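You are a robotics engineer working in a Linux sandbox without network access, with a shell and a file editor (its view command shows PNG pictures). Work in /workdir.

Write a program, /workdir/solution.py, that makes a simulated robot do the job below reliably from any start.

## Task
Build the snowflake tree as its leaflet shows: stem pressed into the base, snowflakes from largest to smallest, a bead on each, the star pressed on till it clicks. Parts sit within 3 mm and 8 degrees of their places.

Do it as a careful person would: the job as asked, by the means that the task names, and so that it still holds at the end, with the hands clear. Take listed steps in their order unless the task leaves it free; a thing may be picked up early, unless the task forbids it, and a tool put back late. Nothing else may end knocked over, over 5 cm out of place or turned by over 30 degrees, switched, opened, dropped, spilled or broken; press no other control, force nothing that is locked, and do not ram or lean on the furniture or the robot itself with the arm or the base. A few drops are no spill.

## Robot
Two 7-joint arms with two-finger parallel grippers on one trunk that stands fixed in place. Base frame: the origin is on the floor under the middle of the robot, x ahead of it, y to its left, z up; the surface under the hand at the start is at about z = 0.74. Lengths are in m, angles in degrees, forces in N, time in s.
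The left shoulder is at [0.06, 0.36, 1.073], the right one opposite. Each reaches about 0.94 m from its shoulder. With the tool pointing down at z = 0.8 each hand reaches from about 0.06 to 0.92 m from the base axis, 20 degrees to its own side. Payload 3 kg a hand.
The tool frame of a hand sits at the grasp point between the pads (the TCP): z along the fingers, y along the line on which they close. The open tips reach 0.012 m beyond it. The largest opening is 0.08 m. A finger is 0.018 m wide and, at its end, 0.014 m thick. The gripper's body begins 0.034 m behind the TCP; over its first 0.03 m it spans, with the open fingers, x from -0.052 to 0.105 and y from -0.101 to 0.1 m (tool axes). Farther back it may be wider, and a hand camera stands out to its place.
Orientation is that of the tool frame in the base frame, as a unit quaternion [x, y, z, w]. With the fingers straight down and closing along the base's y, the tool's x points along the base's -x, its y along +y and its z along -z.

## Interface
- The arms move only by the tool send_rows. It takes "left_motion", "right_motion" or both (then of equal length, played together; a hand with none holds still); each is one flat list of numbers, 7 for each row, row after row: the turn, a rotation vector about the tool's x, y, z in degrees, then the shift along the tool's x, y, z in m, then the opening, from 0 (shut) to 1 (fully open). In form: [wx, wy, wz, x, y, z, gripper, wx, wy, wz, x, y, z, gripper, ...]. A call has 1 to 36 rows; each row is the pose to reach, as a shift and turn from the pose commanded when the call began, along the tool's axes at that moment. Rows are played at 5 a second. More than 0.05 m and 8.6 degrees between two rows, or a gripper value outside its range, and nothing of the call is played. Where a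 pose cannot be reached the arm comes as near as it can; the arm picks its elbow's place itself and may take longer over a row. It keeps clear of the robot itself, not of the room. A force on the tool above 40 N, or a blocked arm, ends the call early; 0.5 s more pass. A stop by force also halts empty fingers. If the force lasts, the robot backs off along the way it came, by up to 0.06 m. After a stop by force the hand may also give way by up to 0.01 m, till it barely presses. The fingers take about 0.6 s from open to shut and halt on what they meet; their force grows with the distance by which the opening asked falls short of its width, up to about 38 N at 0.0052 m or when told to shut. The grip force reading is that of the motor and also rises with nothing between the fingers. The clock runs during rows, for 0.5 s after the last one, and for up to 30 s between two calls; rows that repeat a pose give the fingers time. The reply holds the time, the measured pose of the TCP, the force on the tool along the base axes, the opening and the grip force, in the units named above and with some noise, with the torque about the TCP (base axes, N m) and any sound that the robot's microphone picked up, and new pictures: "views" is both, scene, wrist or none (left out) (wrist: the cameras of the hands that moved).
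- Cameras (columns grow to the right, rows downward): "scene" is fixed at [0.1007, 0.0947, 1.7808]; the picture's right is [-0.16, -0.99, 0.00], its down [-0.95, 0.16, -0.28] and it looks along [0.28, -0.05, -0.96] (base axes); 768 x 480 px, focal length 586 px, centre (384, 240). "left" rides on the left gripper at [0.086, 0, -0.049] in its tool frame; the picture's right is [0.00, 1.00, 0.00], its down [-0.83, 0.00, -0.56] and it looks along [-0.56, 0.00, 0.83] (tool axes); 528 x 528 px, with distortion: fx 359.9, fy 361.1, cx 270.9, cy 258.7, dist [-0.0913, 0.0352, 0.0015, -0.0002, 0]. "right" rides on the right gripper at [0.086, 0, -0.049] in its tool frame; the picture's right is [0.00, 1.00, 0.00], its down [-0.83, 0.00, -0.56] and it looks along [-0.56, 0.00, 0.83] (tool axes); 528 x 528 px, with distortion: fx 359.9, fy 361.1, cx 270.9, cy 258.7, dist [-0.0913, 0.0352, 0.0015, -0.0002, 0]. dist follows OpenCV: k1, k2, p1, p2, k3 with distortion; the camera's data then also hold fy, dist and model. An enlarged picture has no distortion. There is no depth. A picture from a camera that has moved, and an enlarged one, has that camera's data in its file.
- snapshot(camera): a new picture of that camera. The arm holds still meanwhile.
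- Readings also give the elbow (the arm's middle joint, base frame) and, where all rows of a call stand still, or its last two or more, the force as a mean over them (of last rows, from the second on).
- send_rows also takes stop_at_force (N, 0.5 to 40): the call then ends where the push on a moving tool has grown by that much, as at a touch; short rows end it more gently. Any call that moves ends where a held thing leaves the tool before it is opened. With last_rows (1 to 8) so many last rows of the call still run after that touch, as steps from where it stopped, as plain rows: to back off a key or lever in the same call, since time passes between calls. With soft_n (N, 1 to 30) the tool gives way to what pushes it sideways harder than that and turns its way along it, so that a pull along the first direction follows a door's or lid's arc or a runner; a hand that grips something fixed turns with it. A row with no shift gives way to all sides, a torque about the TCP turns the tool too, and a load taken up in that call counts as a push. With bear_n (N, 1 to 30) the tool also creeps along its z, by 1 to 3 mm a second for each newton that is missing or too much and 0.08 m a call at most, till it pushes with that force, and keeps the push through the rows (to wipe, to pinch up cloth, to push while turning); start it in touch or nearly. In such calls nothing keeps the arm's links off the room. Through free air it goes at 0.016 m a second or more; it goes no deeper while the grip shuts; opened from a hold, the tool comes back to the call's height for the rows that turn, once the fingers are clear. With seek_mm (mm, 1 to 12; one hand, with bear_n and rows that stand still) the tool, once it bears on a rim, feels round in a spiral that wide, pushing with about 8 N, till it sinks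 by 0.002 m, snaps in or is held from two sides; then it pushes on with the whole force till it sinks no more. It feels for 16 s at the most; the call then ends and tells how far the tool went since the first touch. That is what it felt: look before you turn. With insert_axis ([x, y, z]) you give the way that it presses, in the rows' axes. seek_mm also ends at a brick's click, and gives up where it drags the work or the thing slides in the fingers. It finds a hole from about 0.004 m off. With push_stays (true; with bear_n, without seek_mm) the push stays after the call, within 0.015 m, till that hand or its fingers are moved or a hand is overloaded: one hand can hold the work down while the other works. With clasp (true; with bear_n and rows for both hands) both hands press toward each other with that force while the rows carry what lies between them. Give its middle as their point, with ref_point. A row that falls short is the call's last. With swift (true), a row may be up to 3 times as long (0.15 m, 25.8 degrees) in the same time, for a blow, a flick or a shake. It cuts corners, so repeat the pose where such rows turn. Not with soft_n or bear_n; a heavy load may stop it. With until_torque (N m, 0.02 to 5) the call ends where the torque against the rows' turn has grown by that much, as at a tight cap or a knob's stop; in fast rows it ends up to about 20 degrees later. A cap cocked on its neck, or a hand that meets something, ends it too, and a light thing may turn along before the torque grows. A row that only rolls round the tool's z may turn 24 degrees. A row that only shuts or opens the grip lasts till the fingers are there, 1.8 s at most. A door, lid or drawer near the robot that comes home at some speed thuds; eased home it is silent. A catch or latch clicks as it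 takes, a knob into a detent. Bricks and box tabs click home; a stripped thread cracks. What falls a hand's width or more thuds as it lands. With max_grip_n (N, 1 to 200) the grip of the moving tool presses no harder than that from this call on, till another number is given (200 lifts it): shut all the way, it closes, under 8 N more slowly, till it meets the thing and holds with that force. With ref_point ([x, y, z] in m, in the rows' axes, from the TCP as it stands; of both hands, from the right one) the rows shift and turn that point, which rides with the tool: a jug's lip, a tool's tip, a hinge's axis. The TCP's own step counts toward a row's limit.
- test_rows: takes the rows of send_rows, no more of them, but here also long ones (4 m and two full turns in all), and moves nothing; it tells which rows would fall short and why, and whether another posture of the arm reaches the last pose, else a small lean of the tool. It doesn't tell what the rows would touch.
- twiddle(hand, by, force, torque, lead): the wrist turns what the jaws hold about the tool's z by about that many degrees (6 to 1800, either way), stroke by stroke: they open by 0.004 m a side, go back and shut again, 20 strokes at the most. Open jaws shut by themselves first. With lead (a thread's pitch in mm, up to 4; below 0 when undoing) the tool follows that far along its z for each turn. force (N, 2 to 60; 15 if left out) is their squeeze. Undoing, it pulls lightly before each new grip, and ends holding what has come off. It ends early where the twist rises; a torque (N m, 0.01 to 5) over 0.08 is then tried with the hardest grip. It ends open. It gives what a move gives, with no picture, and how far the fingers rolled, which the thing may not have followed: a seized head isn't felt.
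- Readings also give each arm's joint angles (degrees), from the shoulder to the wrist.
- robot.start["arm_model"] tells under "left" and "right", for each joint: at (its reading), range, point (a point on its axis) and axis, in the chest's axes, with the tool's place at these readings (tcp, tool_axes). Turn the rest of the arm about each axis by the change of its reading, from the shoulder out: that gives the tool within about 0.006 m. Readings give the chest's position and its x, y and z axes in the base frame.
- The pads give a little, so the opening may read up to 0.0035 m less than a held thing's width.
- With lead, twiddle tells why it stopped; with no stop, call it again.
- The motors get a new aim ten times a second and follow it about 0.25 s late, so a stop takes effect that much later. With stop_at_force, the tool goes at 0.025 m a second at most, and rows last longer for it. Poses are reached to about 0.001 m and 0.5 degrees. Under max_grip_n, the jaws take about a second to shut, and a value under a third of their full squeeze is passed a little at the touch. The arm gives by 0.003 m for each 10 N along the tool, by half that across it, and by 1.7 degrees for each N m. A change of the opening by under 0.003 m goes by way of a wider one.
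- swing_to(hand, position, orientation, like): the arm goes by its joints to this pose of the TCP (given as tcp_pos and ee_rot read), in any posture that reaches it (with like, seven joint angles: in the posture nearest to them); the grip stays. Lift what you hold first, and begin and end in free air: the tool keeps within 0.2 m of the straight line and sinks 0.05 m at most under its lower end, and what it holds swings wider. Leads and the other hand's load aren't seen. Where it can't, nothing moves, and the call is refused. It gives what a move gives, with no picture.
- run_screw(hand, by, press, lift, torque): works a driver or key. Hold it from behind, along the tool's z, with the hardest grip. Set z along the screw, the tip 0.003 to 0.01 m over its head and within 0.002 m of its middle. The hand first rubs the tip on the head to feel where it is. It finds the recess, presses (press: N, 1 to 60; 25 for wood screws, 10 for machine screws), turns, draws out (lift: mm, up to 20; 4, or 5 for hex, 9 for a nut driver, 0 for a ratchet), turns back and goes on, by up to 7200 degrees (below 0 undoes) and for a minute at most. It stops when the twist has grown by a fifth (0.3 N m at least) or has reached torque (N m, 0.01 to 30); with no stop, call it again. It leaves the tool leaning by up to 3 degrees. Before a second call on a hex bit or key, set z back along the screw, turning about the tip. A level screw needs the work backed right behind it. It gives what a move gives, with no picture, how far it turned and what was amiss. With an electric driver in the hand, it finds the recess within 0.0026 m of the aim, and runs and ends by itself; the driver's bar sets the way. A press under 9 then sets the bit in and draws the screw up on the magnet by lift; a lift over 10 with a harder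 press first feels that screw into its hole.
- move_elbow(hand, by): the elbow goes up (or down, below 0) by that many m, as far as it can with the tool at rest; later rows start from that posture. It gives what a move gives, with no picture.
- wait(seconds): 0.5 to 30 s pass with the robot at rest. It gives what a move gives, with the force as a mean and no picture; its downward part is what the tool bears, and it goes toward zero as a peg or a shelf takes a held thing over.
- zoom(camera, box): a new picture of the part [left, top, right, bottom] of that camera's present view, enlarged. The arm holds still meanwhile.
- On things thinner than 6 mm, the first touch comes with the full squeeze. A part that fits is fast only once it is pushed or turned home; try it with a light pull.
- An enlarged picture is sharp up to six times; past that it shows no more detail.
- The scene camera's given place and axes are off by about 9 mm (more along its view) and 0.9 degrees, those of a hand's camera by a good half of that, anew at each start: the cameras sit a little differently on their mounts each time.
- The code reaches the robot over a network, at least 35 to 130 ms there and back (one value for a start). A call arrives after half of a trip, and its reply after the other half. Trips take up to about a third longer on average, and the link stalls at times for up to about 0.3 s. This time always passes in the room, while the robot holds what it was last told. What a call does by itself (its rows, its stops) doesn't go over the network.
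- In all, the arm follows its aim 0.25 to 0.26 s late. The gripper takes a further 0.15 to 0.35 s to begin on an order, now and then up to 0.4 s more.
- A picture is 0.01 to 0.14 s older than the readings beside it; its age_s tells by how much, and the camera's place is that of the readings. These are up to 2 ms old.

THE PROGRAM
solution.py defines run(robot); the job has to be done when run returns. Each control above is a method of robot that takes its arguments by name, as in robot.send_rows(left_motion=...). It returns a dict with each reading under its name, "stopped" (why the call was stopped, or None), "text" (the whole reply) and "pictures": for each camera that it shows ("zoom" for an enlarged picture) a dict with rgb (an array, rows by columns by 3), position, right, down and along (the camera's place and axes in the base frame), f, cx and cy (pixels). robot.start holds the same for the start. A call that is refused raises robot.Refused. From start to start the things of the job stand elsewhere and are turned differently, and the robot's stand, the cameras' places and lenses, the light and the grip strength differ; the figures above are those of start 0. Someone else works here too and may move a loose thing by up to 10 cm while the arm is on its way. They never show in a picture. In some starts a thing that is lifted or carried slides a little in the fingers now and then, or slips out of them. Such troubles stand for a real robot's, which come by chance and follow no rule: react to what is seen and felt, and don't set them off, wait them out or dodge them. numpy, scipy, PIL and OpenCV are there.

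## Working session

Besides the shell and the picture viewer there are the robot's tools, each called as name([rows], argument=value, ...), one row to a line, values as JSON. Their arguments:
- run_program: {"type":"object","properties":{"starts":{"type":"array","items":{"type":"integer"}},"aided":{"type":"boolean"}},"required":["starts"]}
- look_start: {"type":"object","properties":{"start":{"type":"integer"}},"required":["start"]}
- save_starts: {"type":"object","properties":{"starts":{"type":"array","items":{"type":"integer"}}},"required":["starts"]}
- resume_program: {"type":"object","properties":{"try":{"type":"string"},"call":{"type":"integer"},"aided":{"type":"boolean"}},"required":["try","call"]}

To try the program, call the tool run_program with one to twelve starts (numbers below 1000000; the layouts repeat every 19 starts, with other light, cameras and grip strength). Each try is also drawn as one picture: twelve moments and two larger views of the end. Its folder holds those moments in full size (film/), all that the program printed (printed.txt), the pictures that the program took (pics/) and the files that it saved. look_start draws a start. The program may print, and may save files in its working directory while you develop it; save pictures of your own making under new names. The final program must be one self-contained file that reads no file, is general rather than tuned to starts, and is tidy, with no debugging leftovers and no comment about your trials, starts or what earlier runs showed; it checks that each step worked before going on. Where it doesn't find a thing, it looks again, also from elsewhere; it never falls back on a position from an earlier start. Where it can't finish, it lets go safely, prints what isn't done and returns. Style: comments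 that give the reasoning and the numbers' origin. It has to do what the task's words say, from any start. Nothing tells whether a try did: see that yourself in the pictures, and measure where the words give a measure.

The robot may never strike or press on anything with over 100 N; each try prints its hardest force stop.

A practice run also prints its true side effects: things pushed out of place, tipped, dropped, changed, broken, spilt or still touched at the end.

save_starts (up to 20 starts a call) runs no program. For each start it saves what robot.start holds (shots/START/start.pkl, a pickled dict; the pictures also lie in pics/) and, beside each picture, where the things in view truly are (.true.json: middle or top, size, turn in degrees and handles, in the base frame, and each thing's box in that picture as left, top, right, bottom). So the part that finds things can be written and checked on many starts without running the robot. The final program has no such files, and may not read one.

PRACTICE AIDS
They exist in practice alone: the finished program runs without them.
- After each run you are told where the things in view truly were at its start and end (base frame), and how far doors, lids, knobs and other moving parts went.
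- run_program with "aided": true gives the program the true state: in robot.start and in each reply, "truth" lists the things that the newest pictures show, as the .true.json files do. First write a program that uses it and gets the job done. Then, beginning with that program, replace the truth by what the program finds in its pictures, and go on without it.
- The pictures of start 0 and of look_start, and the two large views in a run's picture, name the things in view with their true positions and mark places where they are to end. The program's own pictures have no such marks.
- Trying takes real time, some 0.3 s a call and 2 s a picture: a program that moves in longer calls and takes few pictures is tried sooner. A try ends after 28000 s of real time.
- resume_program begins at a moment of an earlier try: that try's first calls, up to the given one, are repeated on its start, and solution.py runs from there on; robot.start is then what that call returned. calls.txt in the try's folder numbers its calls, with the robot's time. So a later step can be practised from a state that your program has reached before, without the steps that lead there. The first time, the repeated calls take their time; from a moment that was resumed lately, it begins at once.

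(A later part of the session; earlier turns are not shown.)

```bash
cd /workdir; grep -v "stops so far\|hardest press" runs/022_start8/log.txt | awk -F'[][ ]' '$2>=880' | cut -c1-230 | head -150
```

```text
[881 1446s]   travel right [0.672 0.079 0.811] head -149 tilt 0 J [ 21  58  22  71 -22  55  14] model roll 49 bend 53
[883 1448s]   fit095 inspect flake q 0.99 d [-0.5  0.4 -0.1] 0.2 deg tilt 0.2 ERR [-0.5  0.2 -0.7] yaw 0.2 truetilt 0
[887 1455s]   fit096 is_still_there flake q 0.97 d [-0.1  0.  -0.1] 0.2 deg tilt 0.2 ERR [-0.6  0.3 -0.8] yaw 0.3 truetilt 0
[889 1458s] thread ['flake 5']
[891 1463s]   travel right [ 0.602 -0.055  0.97 ] head -120 tilt 0 J [ -2  22  35 108 -16  54 -20] model roll 14 bend 53
[892 1463s]   fit097 inspect_load flake q 0.98 d [-0.8 -0.3  0.3] 1.8 deg tilt 0.2 ERR [-1.1 -0.3 -0.1] yaw -0.5 truetilt 0
[892 1463s]   fit098 inspect_tree stem q 0.28 d [ 0.2  0.2 -0. ] 0.3 deg tilt 0.7 ERR [-0.1 -0.4 -1.2] yaw -0.0 truetilt 1
[892 1463s]   tree True [ 0.5902 -0.0804] sway [-0.9  1.9]
[896 1466s]   fit099 inspect_load flake q 0.96 d [ 0.3  0.1 -0.3] 0.1 deg tilt 0.5 ERR [-0.9 -0.8 -0.7] yaw 0.0 truetilt 0
[896 1466s]   bring [ 0.604 -0.054  0.882] head -122 tilt 0 fall 0.000 cpu 0.5
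[898 1468s]   fit100 inspect_load flake q 0.97 d [-0.3  0.   0.1] 0.1 deg tilt 0.3 ERR [-0.8 -0.7 -0.2] yaw -0.0 truetilt 1
[902 1476s]   fit101 check_seat flake q 0.70 d [ 1.4 -1.3  3.2] 4.2 deg tilt 4.0 ERR [-0.9 -0.5 -0.4] yaw -0.5 truetilt 4
[902 1476s]   check_seat True cpu 0.3
[902 1476s]   fit102 inspect_tree stem q 0.55 d [ 0.4 -0.2  0.5] 0.7 deg tilt 0.5 ERR [-0.  -1.1 -0.6] yaw -0.0 truetilt 1
[902 1476s]   tree True [ 0.5902 -0.0804] sway [1.3 0.9]
[903 1476s]   choose bead right [ 0.503 -0.225  0.766] head 180 tilt 0 cost 2.0 fall 0.020 cpu 1.3
[903 1476s] pick ['bead 5']
[904 1479s]     move_elbow
[906 1484s]   travel right [ 0.503 -0.225  0.806] head 180 tilt 0 J [ 14  17   2 144  -3  19  19] model roll 62 bend 19
[908 1486s]   fit103 inspect bead q 0.94 d [-1.4  0.4  1.3] 3.8 deg tilt 0.6 ERR [-1.4  0.3  1.1] yaw 0.0 truetilt 0
[908 1486s]   fit104 inspect bead q 0.92 d [0.9 0.  0.3] 1.3 deg tilt 0.6 ERR [-0.5  0.3  0.2] yaw 0.0 truetilt 0
[911 1491s]   fit105 is_still_there bead q 0.83 d [0.  0.3 0.1] 0.9 deg tilt 0.7 ERR [-0.5  0.6 -0. ] yaw 0.0 truetilt 0
[913 1496s] thread ['bead 5']
[915 1500s]   travel right [ 0.592 -0.08   0.976] head 177 tilt 0 J [ 20  15   8 114  -2  52  32] model roll 75 bend 52
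[916 1500s]   fit106 inspect_load bead q 0.96 d [-0.1 -0.1 -0. ] 1.0 deg tilt 1.0 ERR [-0.4  0.6 -0.8] yaw 0.0 truetilt 0
[916 1500s]   fit107 inspect_tree stem q 0.78 d [ 0.   0.2 -0.2] 0.6 deg tilt 0.3 ERR [-0.6 -1.5 -1.4] yaw 0.0 truetilt 1
[916 1500s]   tree True [ 0.5902 -0.0804] sway [ 0.5 -0.5]
[919 1503s]   fit108 inspect_load bead q 0.94 d [-0.   0.4  0. ] 0.6 deg tilt 0.2 ERR [-0.5 -0.2 -0.4] yaw -0.0 truetilt 1
[919 1503s]   bring [ 0.591 -0.081  0.892] head 177 tilt 1 fall 0.020 cpu 0.6
[921 1505s]   fit109 inspect_load bead q 0.93 d [ 0.2 -0.1  0.2] 0.4 deg tilt 0.3 ERR [-1.1 -0.1 -0.9] yaw -0.0 truetilt 1
[925 1511s]   fit110 check_seat bead q 0.75 d [0.6 0.4 3.4] 2.7 deg tilt 2.6 ERR [ 0.1 -0.4 -0.8] yaw 0.0 truetilt 4
[925 1511s]   check_seat True cpu 0.1
[925 1511s]   fit111 inspect_tree stem q 0.70 d [0.4 0.5 0.7] 0.8 deg tilt 1.1 ERR [ 0.8 -0.6 -0.4] yaw -0.0 truetilt 1
[925 1511s]   tree True [ 0.5902 -0.0804] sway [ 3.1 -1. ]
[926 1511s]   choose flake 6 right [ 0.68  -0.228  0.771] head 175 tilt 0 cost 3.2 fall 0.012 cpu 0.1
[926 1511s] pick ['flake 6']
[928 1516s]   travel right [ 0.68  -0.228  0.811] head 175 tilt 0 J [ 10  36   2 108  -2  36  19] model roll 62 bend 36
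[930 1517s]   fit112 inspect flake q 0.00 d [0. 0. 0.] 0.0 deg tilt 0.0 ERR [  82.1 -120.4  -55.6] yaw 12.8 truetilt 175
[930 1517s] MISHAP in pick it is not where it was seen
[932 1520s] look_round ['flake 6']
[934 1523s]   travel right [ 0.625 -0.189  0.962] head 130 tilt 10 J [ 14  16   0 113  11  56  58] model roll 103 bend 56
[937 1527s]   travel right [ 0.611 -0.241  0.962] head -160 tilt 10 J [  8  15   4 113  -3  61  -6] model roll 38 bend 61
[940 1531s]   travel right [ 0.655 -0.254  0.966] head -90 tilt 15 J [  5  18   9 110 -21  58 -64] model roll -22 bend 57
[944 1536s]   travel right [ 0.618 -0.204  0.963] head -30 tilt 34 J [  8   8   9 131 -59  30 -83] model roll -44 bend 29
[945 1536s]   MISSING flake 1 0.0
[945 1536s]   MISSING flake 1 0.015
[945 1536s]   MISSING flake 1 0.03
[945 1536s]   found flake [ 0.5729 -0.1044  0.8173] tilt 4 ERR [-0.1  0.6 -3.7] yaw 0.1 truetilt 175
[945 1536s] sweep ['flake 6']
[946 1536s]   choose flake 6 right [ 0.553 -0.122  0.824] head -137 tilt 27 cost 39.2 fall 0.000 cpu 0.2
[946 1536s] pick ['flake 6']
[949 1552s]   travel right [ 0.553 -0.122  0.864] head -137 tilt 27 J [  6  19  24 142  24  -8 -42] model roll 59 bend -10
[953 1560s]   fit113 is_still_there flake q 0.00 d [0. 0. 0.] 0.0 deg tilt 4.3 ERR [-0.1  0.6 -3.7] yaw 0.1 truetilt 175
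[955 1564s] thread ['flake 6']
[956 1567s]     send_rows right {} [0.5919, -0.1101, 0.9784] [0.0, 0.0, -0.5] 0.0333 None heard: thud, thud
[957 1568s]   travel right [ 0.593 -0.109  0.969] head -90 tilt 30 J [ -2  12  22 123  38  41 -98] model roll -54 bend 43
[958 1568s]   fit114 inspect_load flake q 0.46 d [-0.3 -3.6 -8. ] 9.5 deg tilt 9.3 ERR [ -0.6  -4.4 -11.1] yaw -0.8 truetilt 171
[958 1568s]   fit115 inspect_tree stem q 0.63 d [-0.2 -0.  -0.5] 0.7 deg tilt 0.5 ERR [-0.5 -3.  -1.7] yaw 0.0 truetilt 0
[958 1568s]   tree True [ 0.5902 -0.0804] sway [ 1.  -1.2]
[963 1573s]   fit116 inspect_load flake q 0.24 d [-0.3  1.4  7.3] 16.6 deg tilt 16.7 ERR [-0.3 -1.1 -4.6] yaw -2.5 truetilt 162
[963 1573s] MISHAP in bring it cannot be made out in the fingers
[963 1573s] MISHAP in thread it cannot be made out in the fingers
[963 1573s] put_down ['flake 6']
[965 1578s]   travel right [ 0.457 -0.201  0.808] head -137 tilt 27 J [  17   17    9  140  145    4 -162] model roll 35 bend -28
[967 1584s]     send_rows right {'stop_at_force': 3} [0.4568, -0.2009, 0.7684] [-1.0, -0.6, -0.1] 0.0333 stopped in row 2 (right hand): the force on the tool changed by as much as was asked; the commanded pose now lies on the row'
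[971 1589s] look_round ['flake 6']
[974 1597s]   travel right [ 0.427 -0.166  0.962] head 130 tilt 10 J [ 131   38 -108  145   52   65   37] model roll 111 bend 46
[976 1599s]     move_elbow
[978 1605s]   travel right [ 0.431 -0.421  1.103] head -115 tilt 36 J [ 113   40 -146  147   56   86 -120] model roll -61 bend 69
[979 1611s]     swing_to
[981 1614s]     move_elbow
[983 1618s]   travel right [ 0.412 -0.218  0.962] head -160 tilt 10 J [-13 -17  36 150  12  56  -8] model roll 47 bend 55
[986 1620s]     move_elbow
[987 1624s]   travel right [ 0.456 -0.23   0.966] head -90 tilt 15 J [ 11 -10  11 147 -15  50 -57] model roll -11 bend 51
[991 1628s]   travel right [ 0.419 -0.181  0.963] head -30 tilt 34 J [ 15 -20  18 161 -50  32 -75] model roll -29 bend 36
[992 1628s]   found flake [ 0.4776 -0.1832  0.7534] tilt 0 ERR [-0.4 -0.2 -0.6] yaw -0.4 truetilt 180
[992 1628s] sweep ['flake 6']
[993 1628s]   choose flake 6 right [ 0.496 -0.167  0.766] head -138 tilt 0 cost 6.7 fall 0.005 cpu 0.1
[993 1628s] pick ['flake 6']
[996 1637s]   travel right [ 0.496 -0.167  0.806] head -138 tilt 0 J [ 11  19  11 141 -10  20 -11] model roll 27 bend 20
[998 1638s]   fit117 inspect flake q 0.90 d [-0.4  0.2  0.1] 0.1 deg tilt 0.1 ERR [-0.8  0.  -0.6] yaw -0.4 truetilt 180
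[1001 1644s]   fit118 is_still_there flake q 0.88 d [-0.1  0.2 -0. ] 0.2 deg tilt 0.2 ERR [-0.9  0.3 -0.7] yaw -0.4 truetilt 180
[1002 1646s]     send_rows right {'stop_at_force': 3} [0.4963, -0.1665, 0.7645] [0.8, -0.9, 0.4] 0.0444 stopped in row 7 (right hand): the force on the tool changed by as much as was asked; the commanded pose now lies on the row's
[1003 1647s]     send_rows right {'stop_at_force': 3} [0.4966, -0.1678, 0.7642] [1.0, -0.2, 1.1] 0.0444 stopped in row 2 (right hand): the force on the tool changed by as much as was asked; the commanded pose now lies on the row's
[1006 1651s] thread ['flake 6']
[1008 1656s]   travel right [ 0.614 -0.069  0.975] head -150 tilt 0 J [ 14  20  14 107  -6  54   2] model roll 42 bend 54
[1009 1656s]   fit119 inspect_load flake q 0.69 d [-1.7 -0.4  1. ] 3.0 deg tilt 0.9 ERR [-1.1  0.4 -0.9] yaw 0.1 truetilt 179
[1009 1656s]   fit120 inspect_tree stem q 0.22 d [-0.2  0.3 -0.1] 0.9 deg tilt 0.4 ERR [-1.4 -1.8 -1.2] yaw -0.0 truetilt 0
[1009 1656s]   tree True [ 0.5902 -0.0804] sway [-1.  1.]
[1013 1660s]   fit121 inspect_load flake q 0.69 d [0.4 0.5 3. ] 7.9 deg tilt 8.0 ERR [-0.8  0.1 -1. ] yaw -0.2 truetilt 172
[1015 1662s]     send_rows right {} [0.6101, -0.0666, 0.9611] [1.0, 0.1, -0.2] 0.0332 None heard: thud
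[1018 1664s]   fit122 inspect_load flake q 0.66 d [ 0.2 -0.2  0.1] 0.4 deg tilt 0.6 ERR [-0.6 -0.4 -0.2] yaw 0.0 truetilt 180
[1018 1664s]   bring [ 0.611 -0.067  0.906] head -147 tilt 8 fall 0.010 cpu 1.8
[1019 1666s]     send_rows right {'stop_at_force': 3} [0.6121, -0.0656, 0.9574] [-0.2, -0.3, 0.5] 0.0332 stopped in row 4 (right hand): the force on the tool changed by as much as was asked; the commanded pose now lies on the row'
[1021 1668s]   fit123 inspect_load flake q 0.64 d [-0.2 -0.1 -0.3] 0.2 deg tilt 0.1 ERR [-1.  -0.5 -0.5] yaw -0.1 truetilt 179
[1024 1672s]   travel right [ 0.611 -0.067  0.975] head -147 tilt 8 J [ 12  16  16 115  -4  42  -3] model roll 38 bend 42
[1025 1672s]   fit124 inspect_load flake q 0.63 d [-0.2  0.1  0.2] 0.2 deg tilt 0.3 ERR [-0.7 -0.4 -0.6] yaw -0.0 truetilt 179
[1025 1672s]   fit125 inspect_tree stem q 0.28 d [-0.2 -0.  -0.4] 0.4 deg tilt 0.4 ERR [-3.6 -3.4 -1.5] yaw -0.0 truetilt 1
[1025 1672s]   tree True [ 0.5902 -0.0804] sway [-1.5 -0. ]
[1029 1676s]   fit126 inspect_load flake q 0.63 d [ 0.1  0.2 -0.1] 0.1 deg tilt 0.2 ERR [-1.  -0.2 -0.8] yaw 0.0 truetilt 180
[1033 1679s]   fit127 inspect_load flake q 0.64 d [ 0.1 -0.5 -0. ] 0.2 deg tilt 0.2 ERR [-0.5  0.2 -1. ] yaw 0.1 truetilt 180
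[1033 1679s]   bring [ 0.611 -0.067  0.906] head -147 tilt 8 fall 0.009 cpu 1.9
[1034 1681s]     send_rows right {'stop_at_force': 3} [0.6117, -0.0668, 0.9566] [-0.1, 1.1, 0.2] 0.0332 stopped in row 4 (right hand): the force on the tool changed by as much as was asked; the commanded pose now lies on the row's
[1036 1683s]   fit128 inspect_load flake q 0.67 d [0.3 0.5 1.2] 2.8 deg tilt 2.6 ERR [-0.2 -0.5 -0.8] yaw -0.3 truetilt 177
[1039 1688s]   travel right [ 0.61  -0.068  0.975] head -146 tilt 10 J [ 12  15  16 118  -3  37  -4] model roll 37 bend 37
[1040 1688s]   fit129 inspect_load flake q 0.64 d [-0.1  0.1  0.1] 0.5 deg tilt 0.9 ERR [-0.8 -0.2 -0.2] yaw 0.1 truetilt 179
[1040 1688s]   fit130 inspect_tree stem q 0.30 d [-0.3  0.4 -0.3] 0.1 deg tilt 0.6 ERR [-3.9 -3.  -1.4] yaw -0.0 truetilt 1
[1040 1688s]   tree True [ 0.5902 -0.0804] sway [-2.   0.6]
[1044 1691s]   fit131 inspect_load flake q 0.66 d [-0.1 -0.1 -0.5] 0.4 deg tilt 0.5 ERR [-0.8  0.1 -1. ] yaw -0.0 truetilt 179
[1044 1691s]   bring [ 0.61  -0.068  0.906] head -147 tilt 10 fall 0.010 cpu 1.4
[1045 1694s]     send_rows right {'stop_at_force': 3} [0.6098, -0.0669, 0.9571] [-0.1, -0.8, -0.1] 0.0332 stopped in row 5 (right hand): the force on the tool changed by as much as was asked; the commanded pose now lies on the row
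[1047 1695s]   fit132 inspect_load flake q 0.68 d [ 0.  -0.   1.3] 2.7 deg tilt 2.8 ERR [-0.9 -0.2 -0.6] yaw -0.2 truetilt 177
[1050 1700s]   travel right [ 0.609 -0.068  0.975] head -146 tilt 13 J [ 12  14  16 120  -3  34  -4] model roll 37 bend 34
[1051 1700s]   fit133 inspect_load flake q 0.60 d [-0.2 -0.   0. ] 0.4 deg tilt 0.4 ERR [-0.2  0.3 -0.4] yaw -0.1 truetilt 179
[1051 1700s]   fit134 inspect_tree stem q 0.32 d [-0.5  0.3 -0.4] 0.2 deg tilt 0.8 ERR [-3.3 -3.1 -1.5] yaw -0.0 truetilt 1
[1051 1700s]   tree True [ 0.5902 -0.0804] sway [-2.8  0.4]
[1055 1704s]   fit135 inspect_load flake q 0.61 d [ 0.2 -0.1 -0.4] 0.2 deg tilt 0.2 ERR [-0.1 -0.2 -1.2] yaw 0.0 truetilt 180
[1055 1704s]   bring [ 0.609 -0.068  0.907] head -146 tilt 13 fall 0.011 cpu 1.4
[1056 1706s]     send_rows right {'stop_at_force': 3} [0.6091, -0.0665, 0.9572] [0.2, -0.6, 0.8] 0.0332 stopped in row 5 (right hand): the force on the tool changed by as much as was asked; the commanded pose now lies on the row's
[1058 1707s]   fit136 inspect_load flake q 0.61 d [0.  0.3 0.8] 1.1 deg tilt 0.9 ERR [-1.   0.6 -0.2] yaw -0.1 truetilt 179
[1059 1710s] MISHAP in thread it does not go onto the stem
[1059 1710s] put_down ['flake 6']
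[1061 1714s]   travel right [ 0.495 -0.17   0.799] head -138 tilt 0 J [ 11  20  10 141 -11  19 -10] model roll 27 bend 19
[1062 1718s]     send_rows right {'stop_at_force': 3} [0.4955, -0.169, 0.7664] [0.1, 0.4, 0.3] 0.0332 stopped in row 18 (right hand): the force on the tool changed by as much as was asked; the commanded pose now lies on the row's 
[1064 1721s]     send_rows right {'stop_at_force': 3} [0.4948, -0.1696, 0.7662] [0.0, -0.7, 0.7] 0.0332 stopped in row 2 (right hand): the force on the tool changed by as much as was asked; the commanded pose now lies on the row's
[1067 1725s] look_round ['flake 6']
[1069 1730s]   travel right [ 0.463 -0.134  0.962] head 130 tilt 10 J [ 16  -4  11 140  14  47  67] model roll 113 bend 47
[1072 1733s]   travel right [ 0.448 -0.186  0.962] head -160 tilt 10 J [ 16  -6   8 141   2  55   2] model roll 48 bend 55
[1075 1737s]   travel right [ 0.492 -0.199  0.966] head -90 tilt 15 J [ 17  -3   8 138 -17  52 -54] model roll -10 bend 53
[1079 1742s]   travel right [ 0.455 -0.149  0.963] head -30 tilt 34 J [ 20 -10  13 152 -54  35 -72] model roll -28 bend 37
[1080 1742s]   found flake [ 0.4744 -0.1874  0.7534] tilt 0 ERR [ 0.4 -0.4 -0.6] yaw 0.3 truetilt 180
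[1080 1742s] sweep ['flake 6']
[1082 1750s]   travel right [ 0.431 -0.421  1.103] head -115 tilt 36 J [ 10 -39 -31 151  20  59 -91] model roll -61 bend 70
[1083 1750s]   choose flake 6 left [ 0.455 -0.203  0.766] head 38 tilt 0 cost 9.1 fall 0.005 cpu 0.3
[1083 1750s] pick ['flake 6']
[1084 1751s]     move_elbow
[1087 1759s]     move_elbow
[1087 1759s]   travel left [ 0.455 -0.203  0.806] head 38 tilt 0 J [ 55  42   0  94   0  43 -87] model roll 42 bend 44
[1087 1759s] MISHAP in pick the left hand did not get to where it was sent (its forearm has no room)
[1089 1762s] look_round ['flake 6']
[1091 1768s]   travel left [0.421 0.419 1.109] head 109 tilt 41 J [ 11 -40 -34 150  22  64 -98] model roll 69 bend 76
[1093 1769s]     move_elbow
[1096 1777s]   travel right [ 0.445 -0.151  0.962] head 130 tilt 10 J [-37 -17  62 144  32  52  53] model roll 112 bend 47
[1099 1778s]     move_elbow
[1100 1782s]   travel right [ 0.43  -0.203  0.962] head -160 tilt 10 J [-21 -14  44 146  12  55  -6] model roll 47 bend 54
[1103 1784s]     move_elbow
[1104 1787s]   travel right [ 0.474 -0.216  0.966] head -90 tilt 15 J [ 14  -7   9 143 -16  51 -56] model roll -11 bend 52
[1108 1792s]   travel right [ 0.437 -0.166  0.963] head -30 tilt 34 J [ 18 -15  15 156 -53  34 -73] model roll -29 bend 36
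[1109 1792s]   found flake [ 0.4745 -0.1874  0.7534] tilt 0 ERR [ 0.5 -0.4 -0.6] yaw 0.2 truetilt 180
[1109 1792s] sweep ['flake 6']
```

```bash
cd /workdir; cat > /tmp/tr.py <<'E'
import pickle,glob,sys,numpy as np
np.set_printoptions(precision=3,suppress=True)
last={}
for f in sorted(glob.glob(sys.argv[1]+'/d*.pkl')):
    d=pickle.load(open(f,'rb'))
    for t in d['truth']:
        if 'bead' in t['name']: continue
        k=t['name']+str(round(max(t['size']),3))
        c=np.array(t['centre'])
        if k not in last or np.linalg.norm(last[k][0]-c)>.004 or abs(last[k][1]-t['tilt'])>3:
            if len(sys.argv)<3 or sys.argv[2] in k: print(f[-8:],d['who'],k,c,t['tilt'],round(t['yaw']))
            last[k]=c,t['tilt']
E
python /tmp/tr.py runs/022_start8 | head -90
```

```text
d001.pkl survey huge green snowflake0.114 [0.635 0.2   0.766] 0 -90
d001.pkl survey large white snowflake0.104 [ 0.64  -0.355  0.766] 0 -67
d001.pkl survey large green snowflake0.094 [0.49  0.19  0.766] 0 -44
d001.pkl survey medium white snowflake0.084 [ 0.5   -0.35   0.766] 0 -21
d001.pkl survey medium green snowflake0.074 [0.65  0.065 0.766] 0 2
d001.pkl survey small white snowflake0.064 [ 0.655 -0.225  0.766] 0 25
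d001.pkl survey small green snowflake0.054 [0.54  0.07  0.766] 0 48
d001.pkl survey tree stem0.185 [ 0.55  -0.23   0.845] 0 -90
d001.pkl survey gold star topper0.062 [ 0.435 -0.275  0.783] 0 -90
d010.pkl inspect_load tree stem0.185 [ 0.59  -0.079  0.884] 0 -90
d012.pkl inspect_load tree stem0.185 [ 0.591 -0.081  0.871] 1 -90
d015.pkl check_seat tree stem0.185 [ 0.591 -0.078  0.852] 0 -91
d019.pkl inspect_load huge green snowflake0.114 [ 0.593 -0.08   0.965] 1 -90
d021.pkl inspect_load huge green snowflake0.114 [ 0.592 -0.078  0.951] 0 -90
d022.pkl inspect_load huge green snowflake0.114 [ 0.593 -0.08   0.936] 0 -90
d023.pkl check_seat huge green snowflake0.114 [ 0.591 -0.079  0.8  ] 1 -90
d038.pkl check_seat large white snowflake0.104 [ 0.6   -0.17   0.757] 3 -62
d038.pkl check_seat small white snowflake0.064 [ 0.615 -0.193  0.759] 177 85
d044.pkl is_still_there small white snowflake0.064 [ 0.614 -0.197  0.759] 177 82
d045.pkl inspect_load large white snowflake0.104 [ 0.589 -0.08   0.963] 2 -120
d045.pkl inspect_load small white snowflake0.064 [ 0.573 -0.105  0.968] 178 12
d047.pkl inspect_load large white snowflake0.104 [ 0.59  -0.08   0.949] 0 -120
d047.pkl inspect_load small white snowflake0.064 [ 0.573 -0.104  0.953] 180 11
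d048.pkl inspect_load large white snowflake0.104 [ 0.589 -0.079  0.936] 1 -120
d048.pkl inspect_load small white snowflake0.064 [ 0.573 -0.104  0.94 ] 179 11
d049.pkl check_seat large white snowflake0.104 [ 0.59  -0.079  0.82 ] 11 -120
d049.pkl check_seat small white snowflake0.064 [ 0.573 -0.105  0.818] 169 11
d061.pkl is_still_there address label0.085 [0.675 0.36  0.815] 0 -90
d062.pkl inspect_load large green snowflake0.094 [ 0.59  -0.08   0.963] 0 -29
d064.pkl inspect_load large green snowflake0.094 [ 0.591 -0.08   0.949] 0 -30
d066.pkl inspect_load large green snowflake0.094 [ 0.592 -0.08   0.936] 0 -30
d067.pkl check_seat large green snowflake0.094 [ 0.591 -0.079  0.842] 5 -32
d082.pkl is_still_there brown project board0.72 [ 0.55  -0.08   0.754] 0 -90
d083.pkl check_seat medium white snowflake0.084 [ 0.591 -0.079  0.861] 5 -4
d091.pkl check_seat large white snowflake0.104 [ 0.59  -0.079  0.82 ] 7 -121
d091.pkl check_seat small white snowflake0.064 [ 0.572 -0.104  0.82 ] 173 11
d094.pkl is_still_there plaster tree base0.1 [ 0.591 -0.078  0.763] 0 -90
d097.pkl inspect_load medium green snowflake0.074 [ 0.59  -0.079  0.964] 0 32
d099.pkl inspect_load medium green snowflake0.074 [ 0.59  -0.078  0.95 ] 0 30
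d100.pkl inspect_load medium green snowflake0.074 [ 0.589 -0.077  0.935] 1 30
d101.pkl check_seat medium green snowflake0.074 [ 0.592 -0.08   0.879] 4 30
d114.pkl inspect_load large white snowflake0.104 [ 0.591 -0.078  0.819] 0 -121
d114.pkl inspect_load large green snowflake0.094 [ 0.719 -0.065  0.763] 167 -145
d114.pkl inspect_load medium white snowflake0.084 [ 0.738 -0.074  0.763] 167 -152
d114.pkl inspect_load medium green snowflake0.074 [ 0.763 -0.048  0.762] 146 -172
d114.pkl inspect_load small white snowflake0.064 [ 0.594 -0.08   0.966] 171 61
d116.pkl inspect_load small white snowflake0.064 [ 0.591 -0.08   0.961] 162 60
d117.pkl inspect small white snowflake0.064 [ 0.478 -0.183  0.754] 180 12
d119.pkl inspect_load small white snowflake0.064 [ 0.591 -0.082  0.965] 179 -3
d121.pkl inspect_load small white snowflake0.064 [ 0.591 -0.079  0.952] 172 0
d122.pkl inspect_load small white snowflake0.064 [ 0.59  -0.079  0.95 ] 180 0
d123.pkl inspect_load small white snowflake0.064 [ 0.591 -0.078  0.946] 179 0
d124.pkl inspect_load small white snowflake0.064 [ 0.589 -0.079  0.965] 179 0
d126.pkl inspect_load small white snowflake0.064 [ 0.591 -0.08   0.95 ] 180 0
d129.pkl inspect_load small white snowflake0.064 [ 0.589 -0.079  0.963] 179 0
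d131.pkl inspect_load small white snowflake0.064 [ 0.589 -0.08   0.951] 179 0
d132.pkl inspect_load small white snowflake0.064 [ 0.589 -0.079  0.947] 177 0
d133.pkl inspect_load small white snowflake0.064 [ 0.588 -0.08   0.963] 179 0
d135.pkl inspect_load small white snowflake0.064 [ 0.588 -0.08   0.951] 180 0
d136.pkl inspect_load small white snowflake0.064 [ 0.589 -0.079  0.946] 179 0
d137.pkl inspect small white snowflake0.064 [ 0.474 -0.187  0.754] 180 8
d139.pkl inspect_load small white snowflake0.064 [ 0.588 -0.08   0.964] 180 1
d141.pkl inspect_load small white snowflake0.064 [ 0.588 -0.08   0.95 ] 180 1
d142.pkl inspect_load small white snowflake0.064 [ 0.59  -0.079  0.948] 169 0
d143.pkl inspect_load small white snowflake0.064 [ 0.588 -0.079  0.964] 179 1
d145.pkl inspect_load small white snowflake0.064 [ 0.589 -0.078  0.95 ] 179 0
d146.pkl inspect_load small white snowflake0.064 [ 0.589 -0.079  0.946] 179 0
d147.pkl inspect_load small white snowflake0.064 [ 0.588 -0.08   0.962] 178 4
d149.pkl inspect_load small white snowflake0.064 [ 0.59  -0.079  0.949] 178 0
d150.pkl inspect_load small white snowflake0.064 [ 0.591 -0.079  0.936] 180 1
d151.pkl check_seat small white snowflake0.064 [ 0.59  -0.078  0.838] 179 -2
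d154.pkl inspect huge green snowflake0.114 [ 0.494 -0.135  0.8  ] 1 -93
d154.pkl inspect large white snowflake0.104 [ 0.495 -0.135  0.819] 1 -121
d154.pkl inspect small white snowflake0.064 [ 0.495 -0.135  0.838] 179 -2
d154.pkl inspect tree stem0.185 [ 0.495 -0.135  0.852] 1 -91
```

```bash
cd /workdir; grep -v "stops so far\|hardest press" runs/022_start8/log.txt | awk -F'[][ ]' '$2>1109' | cut -c1-210 | grep -v "move_elbow" | head -110
```

```text
[1110 1792s]   choose flake 6 right [ 0.494 -0.172  0.766] head -142 tilt 0 cost 11.6 fall 0.005 cpu 0.1
[1110 1792s] pick ['flake 6']
[1113 1801s]   travel right [ 0.494 -0.172  0.806] head -142 tilt 0 J [ 15  18   8 142  -8  20  -9] model roll 31 bend 20
[1115 1802s]   fit137 inspect flake q 0.90 d [-0.6  0.1  0. ] 0.1 deg tilt 0.1 ERR [-0.1 -0.3 -0.6] yaw 0.2 truetilt 180
[1120 1810s]   fit138 is_still_there flake q 0.90 d [0.  0.1 0. ] 0.1 deg tilt 0.1 ERR [-0.1 -0.2 -0.6] yaw 0.3 truetilt 180
[1121 1812s]     send_rows right {'stop_at_force': 3} [0.4929, -0.1722, 0.7644] [0.4, -0.5, -0.7] 0.0444 stopped in row 7 (right hand): the force on the tool changed by as much as was asked; the commanded pose 
[1122 1813s]     send_rows right {'stop_at_force': 3} [0.4927, -0.1715, 0.7645] [-0.4, -0.4, -0.3] 0.0444 stopped in row 3 (right hand): the force on the tool changed by as much as was asked; the commanded pose
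[1125 1817s] thread ['flake 6']
[1127 1822s]   travel right [ 0.608 -0.067  0.974] head -150 tilt 0 J [ 17  18  11 109  -4  53   1] model roll 43 bend 53
[1128 1822s]   fit139 inspect_load flake q 0.71 d [-0.2  0.8  0.1] 0.5 deg tilt 0.2 ERR [-0.8 -0.4 -0.3] yaw -0.8 truetilt 180
[1128 1822s]   fit140 inspect_tree stem q 0.26 d [ 0.   0.2 -0. ] 0.4 deg tilt 0.9 ERR [-2.8 -2.6 -1.2] yaw 0.0 truetilt 1
[1128 1822s]   tree True [ 0.5902 -0.0804] sway [-2.2  1.6]
[1130 1824s]   fit141 inspect_load flake q 0.71 d [-0.6 -0.2  0. ] 0.2 deg tilt 0.1 ERR [-0.6  0.4 -0.6] yaw -0.6 truetilt 180
[1130 1824s]   bring [ 0.61  -0.067  0.905] head -151 tilt 0 fall 0.007 cpu 1.5
[1131 1826s]     send_rows right {'stop_at_force': 3} [0.6101, -0.0672, 0.9542] [-0.4, -1.0, -0.2] 0.0331 stopped in row 6 (right hand): the force on the tool changed by as much as was asked; the commanded pose
[1133 1828s]   fit142 inspect_load flake q 0.73 d [0.7 0.1 3.8] 10.5 deg tilt 10.3 ERR [-1.  -0.2 -0.9] yaw -0.2 truetilt 169
[1136 1833s]   travel right [ 0.608 -0.068  0.975] head -151 tilt 10 J [ 17  14  12 118  -4  38   1] model roll 43 bend 38
[1137 1833s]   fit143 inspect_load flake q 0.52 d [ 0.1 -0.2  0.1] 0.2 deg tilt 0.3 ERR [-0.3  0.3 -0.9] yaw -0.8 truetilt 179
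[1137 1833s]   fit144 inspect_tree stem q 0.27 d [-0.1  0.3 -0.1] 0.3 deg tilt 0.7 ERR [-2.6 -2.5 -1.3] yaw -0.0 truetilt 1
[1137 1833s]   tree True [ 0.5902 -0.0804] sway [-1.6  1.6]
[1141 1836s]   fit145 inspect_load flake q 0.61 d [0.3 0.1 0.1] 0.1 deg tilt 0.2 ERR [-0.8 -0.2 -0.2] yaw -0.2 truetilt 179
[1141 1836s]   bring [ 0.608 -0.068  0.906] head -151 tilt 11 fall 0.011 cpu 1.5
[1142 1838s]     send_rows right {'stop_at_force': 3} [0.6085, -0.0681, 0.9568] [-0.2, -0.5, 0.2] 0.0331 stopped in row 4 (right hand): the force on the tool changed by as much as was asked; the commanded pose 
[1144 1840s]   fit146 inspect_load flake q 0.63 d [0.  0.1 0.2] 0.5 deg tilt 0.3 ERR [ 0.1  0.1 -0.3] yaw -0.2 truetilt 179
[1147 1845s]   travel right [ 0.608 -0.068  0.975] head -151 tilt 11 J [ 16  14  12 119  -3  36   1] model roll 42 bend 36
[1148 1845s]   fit147 inspect_load flake q 0.52 d [-0.5 -2.  -0.7] 4.0 deg tilt 2.7 ERR [-0.9 -0.3 -0.6] yaw -0.6 truetilt 178
[1148 1845s]   fit148 inspect_tree stem q 0.28 d [-0.1  0.4  0.1] 0.4 deg tilt 0.5 ERR [-2.1 -2.4 -1.1] yaw -0.0 truetilt 1
[1148 1845s]   tree True [ 0.5902 -0.0804] sway [-0.6  1.9]
[1152 1849s]   fit149 inspect_load flake q 0.61 d [-0.3 -0.  -0. ] 1.1 deg tilt 1.4 ERR [-0.8  0.2 -0.3] yaw -0.2 truetilt 178
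[1152 1849s]   bring [ 0.611 -0.067  0.906] head -154 tilt 9 fall 0.011 cpu 1.3
[1154 1852s]   fit150 inspect_load flake q 0.62 d [ 0.3 -0.1 -0.2] 0.2 deg tilt 0.1 ERR [-0.8 -0.5 -0.6] yaw -0.6 truetilt 180
[1158 1857s]   fit151 check_seat flake q 0.08 d [0.3 0.6 0.9] 2.7 deg tilt 1.3 ERR [ 0.1 -0.4 57.2] yaw -0.4 truetilt 179
[1158 1857s]   check_seat False cpu 0.4
[1160 1861s] look_round ['flake 6']
[1163 1866s]   travel right [ 0.581 -0.033  0.962] head 130 tilt 10 J [ 23  19   7 109  10  54  74] model roll 118 bend 54
[1167 1870s]   travel right [ 0.567 -0.084  0.962] head -160 tilt 10 J [ 17  17  12 110  -2  62  10] model roll 52 bend 63
[1170 1874s]   travel right [ 0.61  -0.097  0.987] head -90 tilt 15 J [ 14  20  17 104 -21  66 -50] model roll -9 bend 65
[1174 1879s]   travel right [ 0.574 -0.048  0.982] head -30 tilt 34 J [ 18  12  20 121 -53  46 -76] model roll -35 bend 43
[1175 1879s]   fit152 check_seat flake q 0.05 d [ 1.   0.9 -2. ] 0.5 deg tilt 0.9 ERR [ 0.8 -0.1 54.4] yaw 2.4 truetilt 179
[1175 1879s]   check_seat False cpu 1.6
[1175 1879s]   MISSING flake 1 0.0
[1175 1879s]   MISSING flake 1 0.015
[1175 1879s]   MISSING flake 1 0.03
[1175 1879s]   MISSING flake 1 0.045
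[1175 1879s]   MISSING flake 1 0.06
[1175 1879s]   MISSING flake 1 0.075
[1175 1879s]   MISSING flake 1 0.09
[1175 1879s]   MISSING flake 1 0.105
[1175 1879s]   MISSING flake 1 0.12
[1175 1879s]   MISSING flake 1 0.135
[1175 1879s]   MISSING flake 1 0.15000000000000002
[1175 1879s] sweep ['flake 6']
[1175 1879s] look_round ['flake 6']
[1177 1915s]   travel right [ 0.431 -0.421  1.103] head -115 tilt 36 J [ -5 -35 -18 151  30  62 -99] model roll -61 bend 69
[1182 1925s]   travel left [0.494 0.053 1.053] head -130 tilt 10 J [-63 -37  83 119  47  77  52] model roll -122 bend 61
[1187 1931s]   travel left [0.468 0.15  1.053] head 160 tilt 10 J [-35 -17  59 129  15  71  -6] model roll -51 bend 69
[1191 1936s]   travel left [0.55  0.181 1.059] head 90 tilt 15 J [-24   0  48 120 -15  67 -59] model roll 14 bend 67
[1194 1940s]   travel left [0.513 0.099 1.063] head 30 tilt 34 J [-16 -14  51 135 -30  43 -94] model roll 42 bend 49
[1195 1940s]   MISSING flake 1 0.0
[1195 1940s]   MISSING flake 1 0.015
[1195 1940s]   MISSING flake 1 0.03
[1195 1940s]   MISSING flake 1 0.045
[1195 1940s]   found flake [ 0.6083 -0.0736  0.8249] tilt 20 ERR [ 18.3   4.4 -13.1] yaw -4.1 truetilt 179
[1195 1940s]   choose NONE cpu 0.1
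[1195 1940s] set_aside ['flake 6']
[1195 1940s]   choose NONE cpu 0.2
[1195 1940s] move_tree ['flake 6']
[1198 1975s]   travel left [0.421 0.419 1.109] head 109 tilt 41 J [   1  -36  -25  150   29   67 -103] model roll 69 bend 76
[1199 1975s]   choose tree right [ 0.59  -0.079  0.925] head -74 tilt 0 cost 12.7 fall 0.000 cpu 10.9
[1202 1981s]   travel right [ 0.59  -0.079  0.97 ] head -74 tilt 0 J [  0  17  29 114 -10  51 -72] model roll -34 bend 51
[1208 1992s]   fit153 is_still_there stem q 0.00 d [0. 0. 0.] 0.0 deg tilt 0.7 ERR [-0.1 -1.6 -1.1] yaw 0.0 truetilt 1
[1215 2008s] find_tree_again ['flake 6']
[1215 2008s] look_round ['flake 6']
[1218 2015s]   travel right [ 0.445 -0.076  1.035] head 130 tilt 10 J [ -5 -11  37 134  19  58  71] model roll 122 bend 57
[1222 2019s]   travel right [ 0.421 -0.164  1.035] head -160 tilt 10 J [ -2 -18  28 139  10  67   0] model roll 52 bend 66
[1225 2023s]   travel right [ 0.495 -0.192  1.041] head -90 tilt 15 J [  1  -9  24 132 -11  63 -60] model roll -12 bend 64
[1228 2027s]   travel right [ 0.459 -0.116  1.043] head -30 tilt 34 J [  8 -19  30 146 -34  42 -88] model roll -37 bend 48
[1229 2027s] MISHAP in find_tree_again the tree is not found again
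[1229 2027s] MISHAP in move_tree the tree is not found again
[1231 2030s] find_tree_again ['flake 6']
[1231 2030s] look_round ['flake 6']
[1236 2041s]   travel right [ 0.445 -0.076  1.035] head 130 tilt 10 J [ 15  -9  18 134  15  57  74] model roll 122 bend 56
[1239 2045s]   travel right [ 0.421 -0.164  1.035] head -160 tilt 10 J [ 18 -16  10 139   4  66   5] model roll 52 bend 66
[1242 2048s]   travel right [ 0.495 -0.192  1.041] head -90 tilt 15 J [ 20  -8   6 132 -14  63 -57] model roll -12 bend 63
[1245 2052s]   travel right [ 0.459 -0.116  1.043] head -30 tilt 34 J [ 27 -16  12 145 -41  46 -83] model roll -38 bend 48
[1246 2052s] MISHAP in find_tree_again the tree is not found again
[1247 2052s]   choose flake 6 right [ 0.629 -0.089  0.827] head 145 tilt 20 cost 1.6 fall 0.012 cpu 0.1
[1247 2052s] pick ['flake 6']
[1250 2062s]   travel right [ 0.629 -0.089  0.867] head 145 tilt 20 J [ 23  27   1 116  34  30  30] model roll 78 bend 30
[1252 2063s]   fit154 inspect flake q 0.00 d [0. 0. 0.] 0.0 deg tilt 20.2 ERR [113.3  61.4 -13.1] yaw -4.1 truetilt 179
[1252 2063s] MISHAP in pick it is not where it was seen
[1254 2066s] look_round ['flake 6']
[1256 2069s]   travel right [ 0.579 -0.037  0.962] head 130 tilt 10 J [ 35  19  -6 110  14  54  71] model roll 118 bend 54
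[1259 2072s]   travel right [ 0.564 -0.089  0.962] head -160 tilt 10 J [ 28  16   0 112   1  62   7] model roll 52 bend 62
[1262 2076s]   travel right [ 0.608 -0.102  0.966] head -90 tilt 15 J [ 24  20   5 106 -17  62 -52] model roll -9 bend 62
[1266 2081s]   travel right [ 0.571 -0.053  0.963] head -30 tilt 34 J [ 29  13   8 123 -52  43 -75] model roll -34 bend 41
[1267 2081s]   found flake [ 0.7789 -0.155   0.7355] tilt 48 ERR [ 283.9  -20.  -102.5] yaw -0.4 truetilt 179
[1267 2081s] sweep ['flake 6']
[1267 2081s]   choose NONE cpu 0.1
[1267 2081s] set_aside ['flake 6']
[1267 2081s]   choose NONE cpu 0.1
[1269 2089s]   travel right [ 0.416 -0.416  1.096] head -106 tilt 32 J [  8 -38 -28 151  17  65 -97] model roll -66 bend 73
[1269 2089s] end cpu 304
```

```bash
cd /workdir; grep -l "slipped out" runs/*/log.txt runs/*/printed.txt 2>/dev/null; for r in $(grep -l "slipped out" runs/01*/log.txt runs/020*/log.txt); do echo == $r; grep -v "stops so far\|hardest press" $r | grep -B5 -A1 "slipped out" | cut -c1-200 | head -24; done
```

```text
runs/017_start2/log.txt
runs/018_start10/log.txt
runs/018_start14/log.txt
runs/019_start31/log.txt
runs/021_start23/log.txt
runs/021_start30/log.txt
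runs/021_start34/log.txt
runs/021_start36/log.txt
runs/021_start37/log.txt
runs/021_start47/log.txt
runs/022_start13/log.txt
runs/022_start47/log.txt
runs/022_start8/log.txt
runs/017_start2/printed.txt
runs/018_start10/printed.txt
runs/018_start14/printed.txt
runs/019_start31/printed.txt
runs/021_start23/printed.txt
runs/021_start30/printed.txt
runs/021_start34/printed.txt
runs/021_start36/printed.txt
runs/021_start37/printed.txt
runs/021_start47/printed.txt
runs/022_start13/printed.txt
runs/022_start47/printed.txt
runs/022_start8/printed.txt
== runs/017_start2/log.txt
[208 371s] pick ['flake 3']
[209 376s]   travel left [0.518 0.217 0.811] head 46 tilt 0 J [  21   18   -3  141    3   20 -119] model roll 72 bend 20
[211 377s]   fit048 inspect flake q 0.98 d [ 0.2 -0.1  0.1] 0.2 deg tilt 0.2 ERR [ 0.5 -0.2 -0.8] yaw 0.1 truetilt 0
[217 384s]   fit049 is_still_there flake q 0.97 d [ 0.  -0.   0.1] 0.1 deg tilt 0.1 ERR [ 0.5 -0.2 -0.7] yaw 0.1 truetilt 0
[219 390s]     send_rows left {'stop_at_force': 12} [0.5172, 0.2173, 0.7976] [-0.1, 0.1, -0.2] 0.0246 stopped in row 7 (left hand): the held thing left the tool; the commanded pose is now the measured
[220 391s] MISHAP in pick it slipped out of the fingers
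[222 394s] look_round ['flake 3']
--
[238 420s]   fit050 inspect flake q 0.96 d [ 0.1 -0.3 -0.1] 1.1 deg tilt 18.8 ERR [ 0.8 -0.5 -0.9] yaw -1.2 truetilt 19
[241 424s]   fit051 is_still_there flake q 0.98 d [-0.1 -0.   0.2] 0.3 deg tilt 19.0 ERR [ 0.7 -0.5 -0.7] yaw -1.3 truetilt 19
[242 426s]     send_rows left {'stop_at_force': 3} [0.5655, 0.2269, 0.7768] [-1.1, -0.1, -0.2] 0.0613 stopped in row 8 (left hand): the force on the tool changed by as much as was asked; the commanded
[243 428s]     send_rows left {'stop_at_force': 3} [0.5655, 0.2266, 0.7767] [-0.3, -1.2, 0.2] 0.0613 stopped in row 4 (left hand): the force on the tool changed by as much as was asked; the commanded 
[246 433s]     send_rows left {'stop_at_force': 12} [0.5655, 0.2267, 0.8022] [0.1, 0.1, 0.1] 0.0294 stopped in row 7 (left hand): the held thing left the tool; the commanded pose is now the measured o
[249 438s] MISHAP in pick it slipped out of the fingers
[251 441s] look_round ['flake 3']
== runs/018_start10/log.txt
[69 148s]   fit006 inspect_tree base q 0.94 d [0.5 0.2 0.2] 0.0 deg tilt 0.0 
[69 148s]   tree True [0.5905 0.0195] sway [0. 0.]
[71 149s]   fit007 inspect_load stem q 0.95 d [-0.2  0.2 -0.4] 0.2 deg tilt 0.1 ERR [ 0.2 -0.6 -2. ] yaw 0.0 truetilt 0
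[71 149s]   bring [0.591 0.02  0.927] head 1 tilt 0 fall 0.000 cpu 0.5
[71 149s] FAULT over stem
[75 156s] MISHAP in press_home it slipped out of the fingers
[77 159s] look_round ['stem']
== runs/018_start14/log.txt
[64 139s]   fit003 inspect stem q 0.85 d [ 0.2  0.2 -0. ] 2.8 deg tilt 0.3 ERR [-0.1  0.2 -0.2] yaw 0.0 truetilt 0
[70 148s]   fit004 is_still_there stem q 0.85 d [ 0.2 -0.2 -0. ] 0.1 deg tilt 0.1 ERR [-0.2  0.1 -0.1] yaw -0.0 truetilt 0
[72 152s] press_home ['stem']
[72 152s] FAULT way stem
[73 156s]   travel right [ 0.513 -0.126  0.949] head -134 tilt 0 J [-44  11  72 134 -15  44  -8] model roll 26 bend 43
[76 161s] MISHAP in press_home it slipped out of the fingers
[78 164s] look_round ['stem']
--
[178 345s] thread ['flake 2']
[178 345s] FAULT way flake 2
[179 346s]     move_elbow
[180 349s]   travel right [ 0.574 -0.17   0.859] head -94 tilt 0 J [ 10  19   9 128  -5  33 -62] model roll -21 bend 33
[181 350s]     send_rows right {} [0.575, -0.1715, 0.8607] [-0.9, 0.3, 0.3] 0.0669 None heard: thud
[183 356s] MISHAP in thread it slipped out of the fingers
[185 359s] look_round ['flake 2']
--
[281 527s]   fit059 is_still_there bead q 0.81 d [0.3 0.1 0.1] 0.8 deg tilt 0.1 ERR [-0.3  0.3 -0. ] yaw 0.0 truetilt 0
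[283 531s] thread ['bead 3']
[283 531s] FAULT way bead 3
[284 532s]     move_elbow
[285 536s]   travel right [ 0.493 -0.076  0.86 ] head -173 tilt 8 J [  2  17  28 137 -29  23  48] model roll 78 bend 20
[288 542s] MISHAP in thread it slipped out of the fingers
[290 545s] look_round ['bead 3']
== runs/019_start31/log.txt
[292 537s]   fit079 is_still_there flake q 0.99 d [0.2 0.3 0. ] 0.2 deg tilt 0.2 ERR [-0.7 -0.6 -0.3] yaw -0.2 truetilt 0
[294 541s] thread ['flake 5']
[295 542s]     move_elbow
[296 545s]     send_rows left {} [0.5888, 0.126, 0.9783] [-0.3, -0.4, 0.5] 0.0147 stopped in row 12 (left hand): the held thing left the tool; the commanded pose is now the measured one heard: thud | 
[297 546s]   travel left [0.563 0.07  0.97 ] head -0 tilt 0 J [-113  -16  135  118   14   51 -151] model roll 97 bend 50
[297 546s] MISHAP in bring it slipped out of the fingers
[297 546s] MISHAP in thread it slipped out of the fingers
[299 549s] look_round ['flake 5']grep: runs/020*/log.txt: No such file or directory
```

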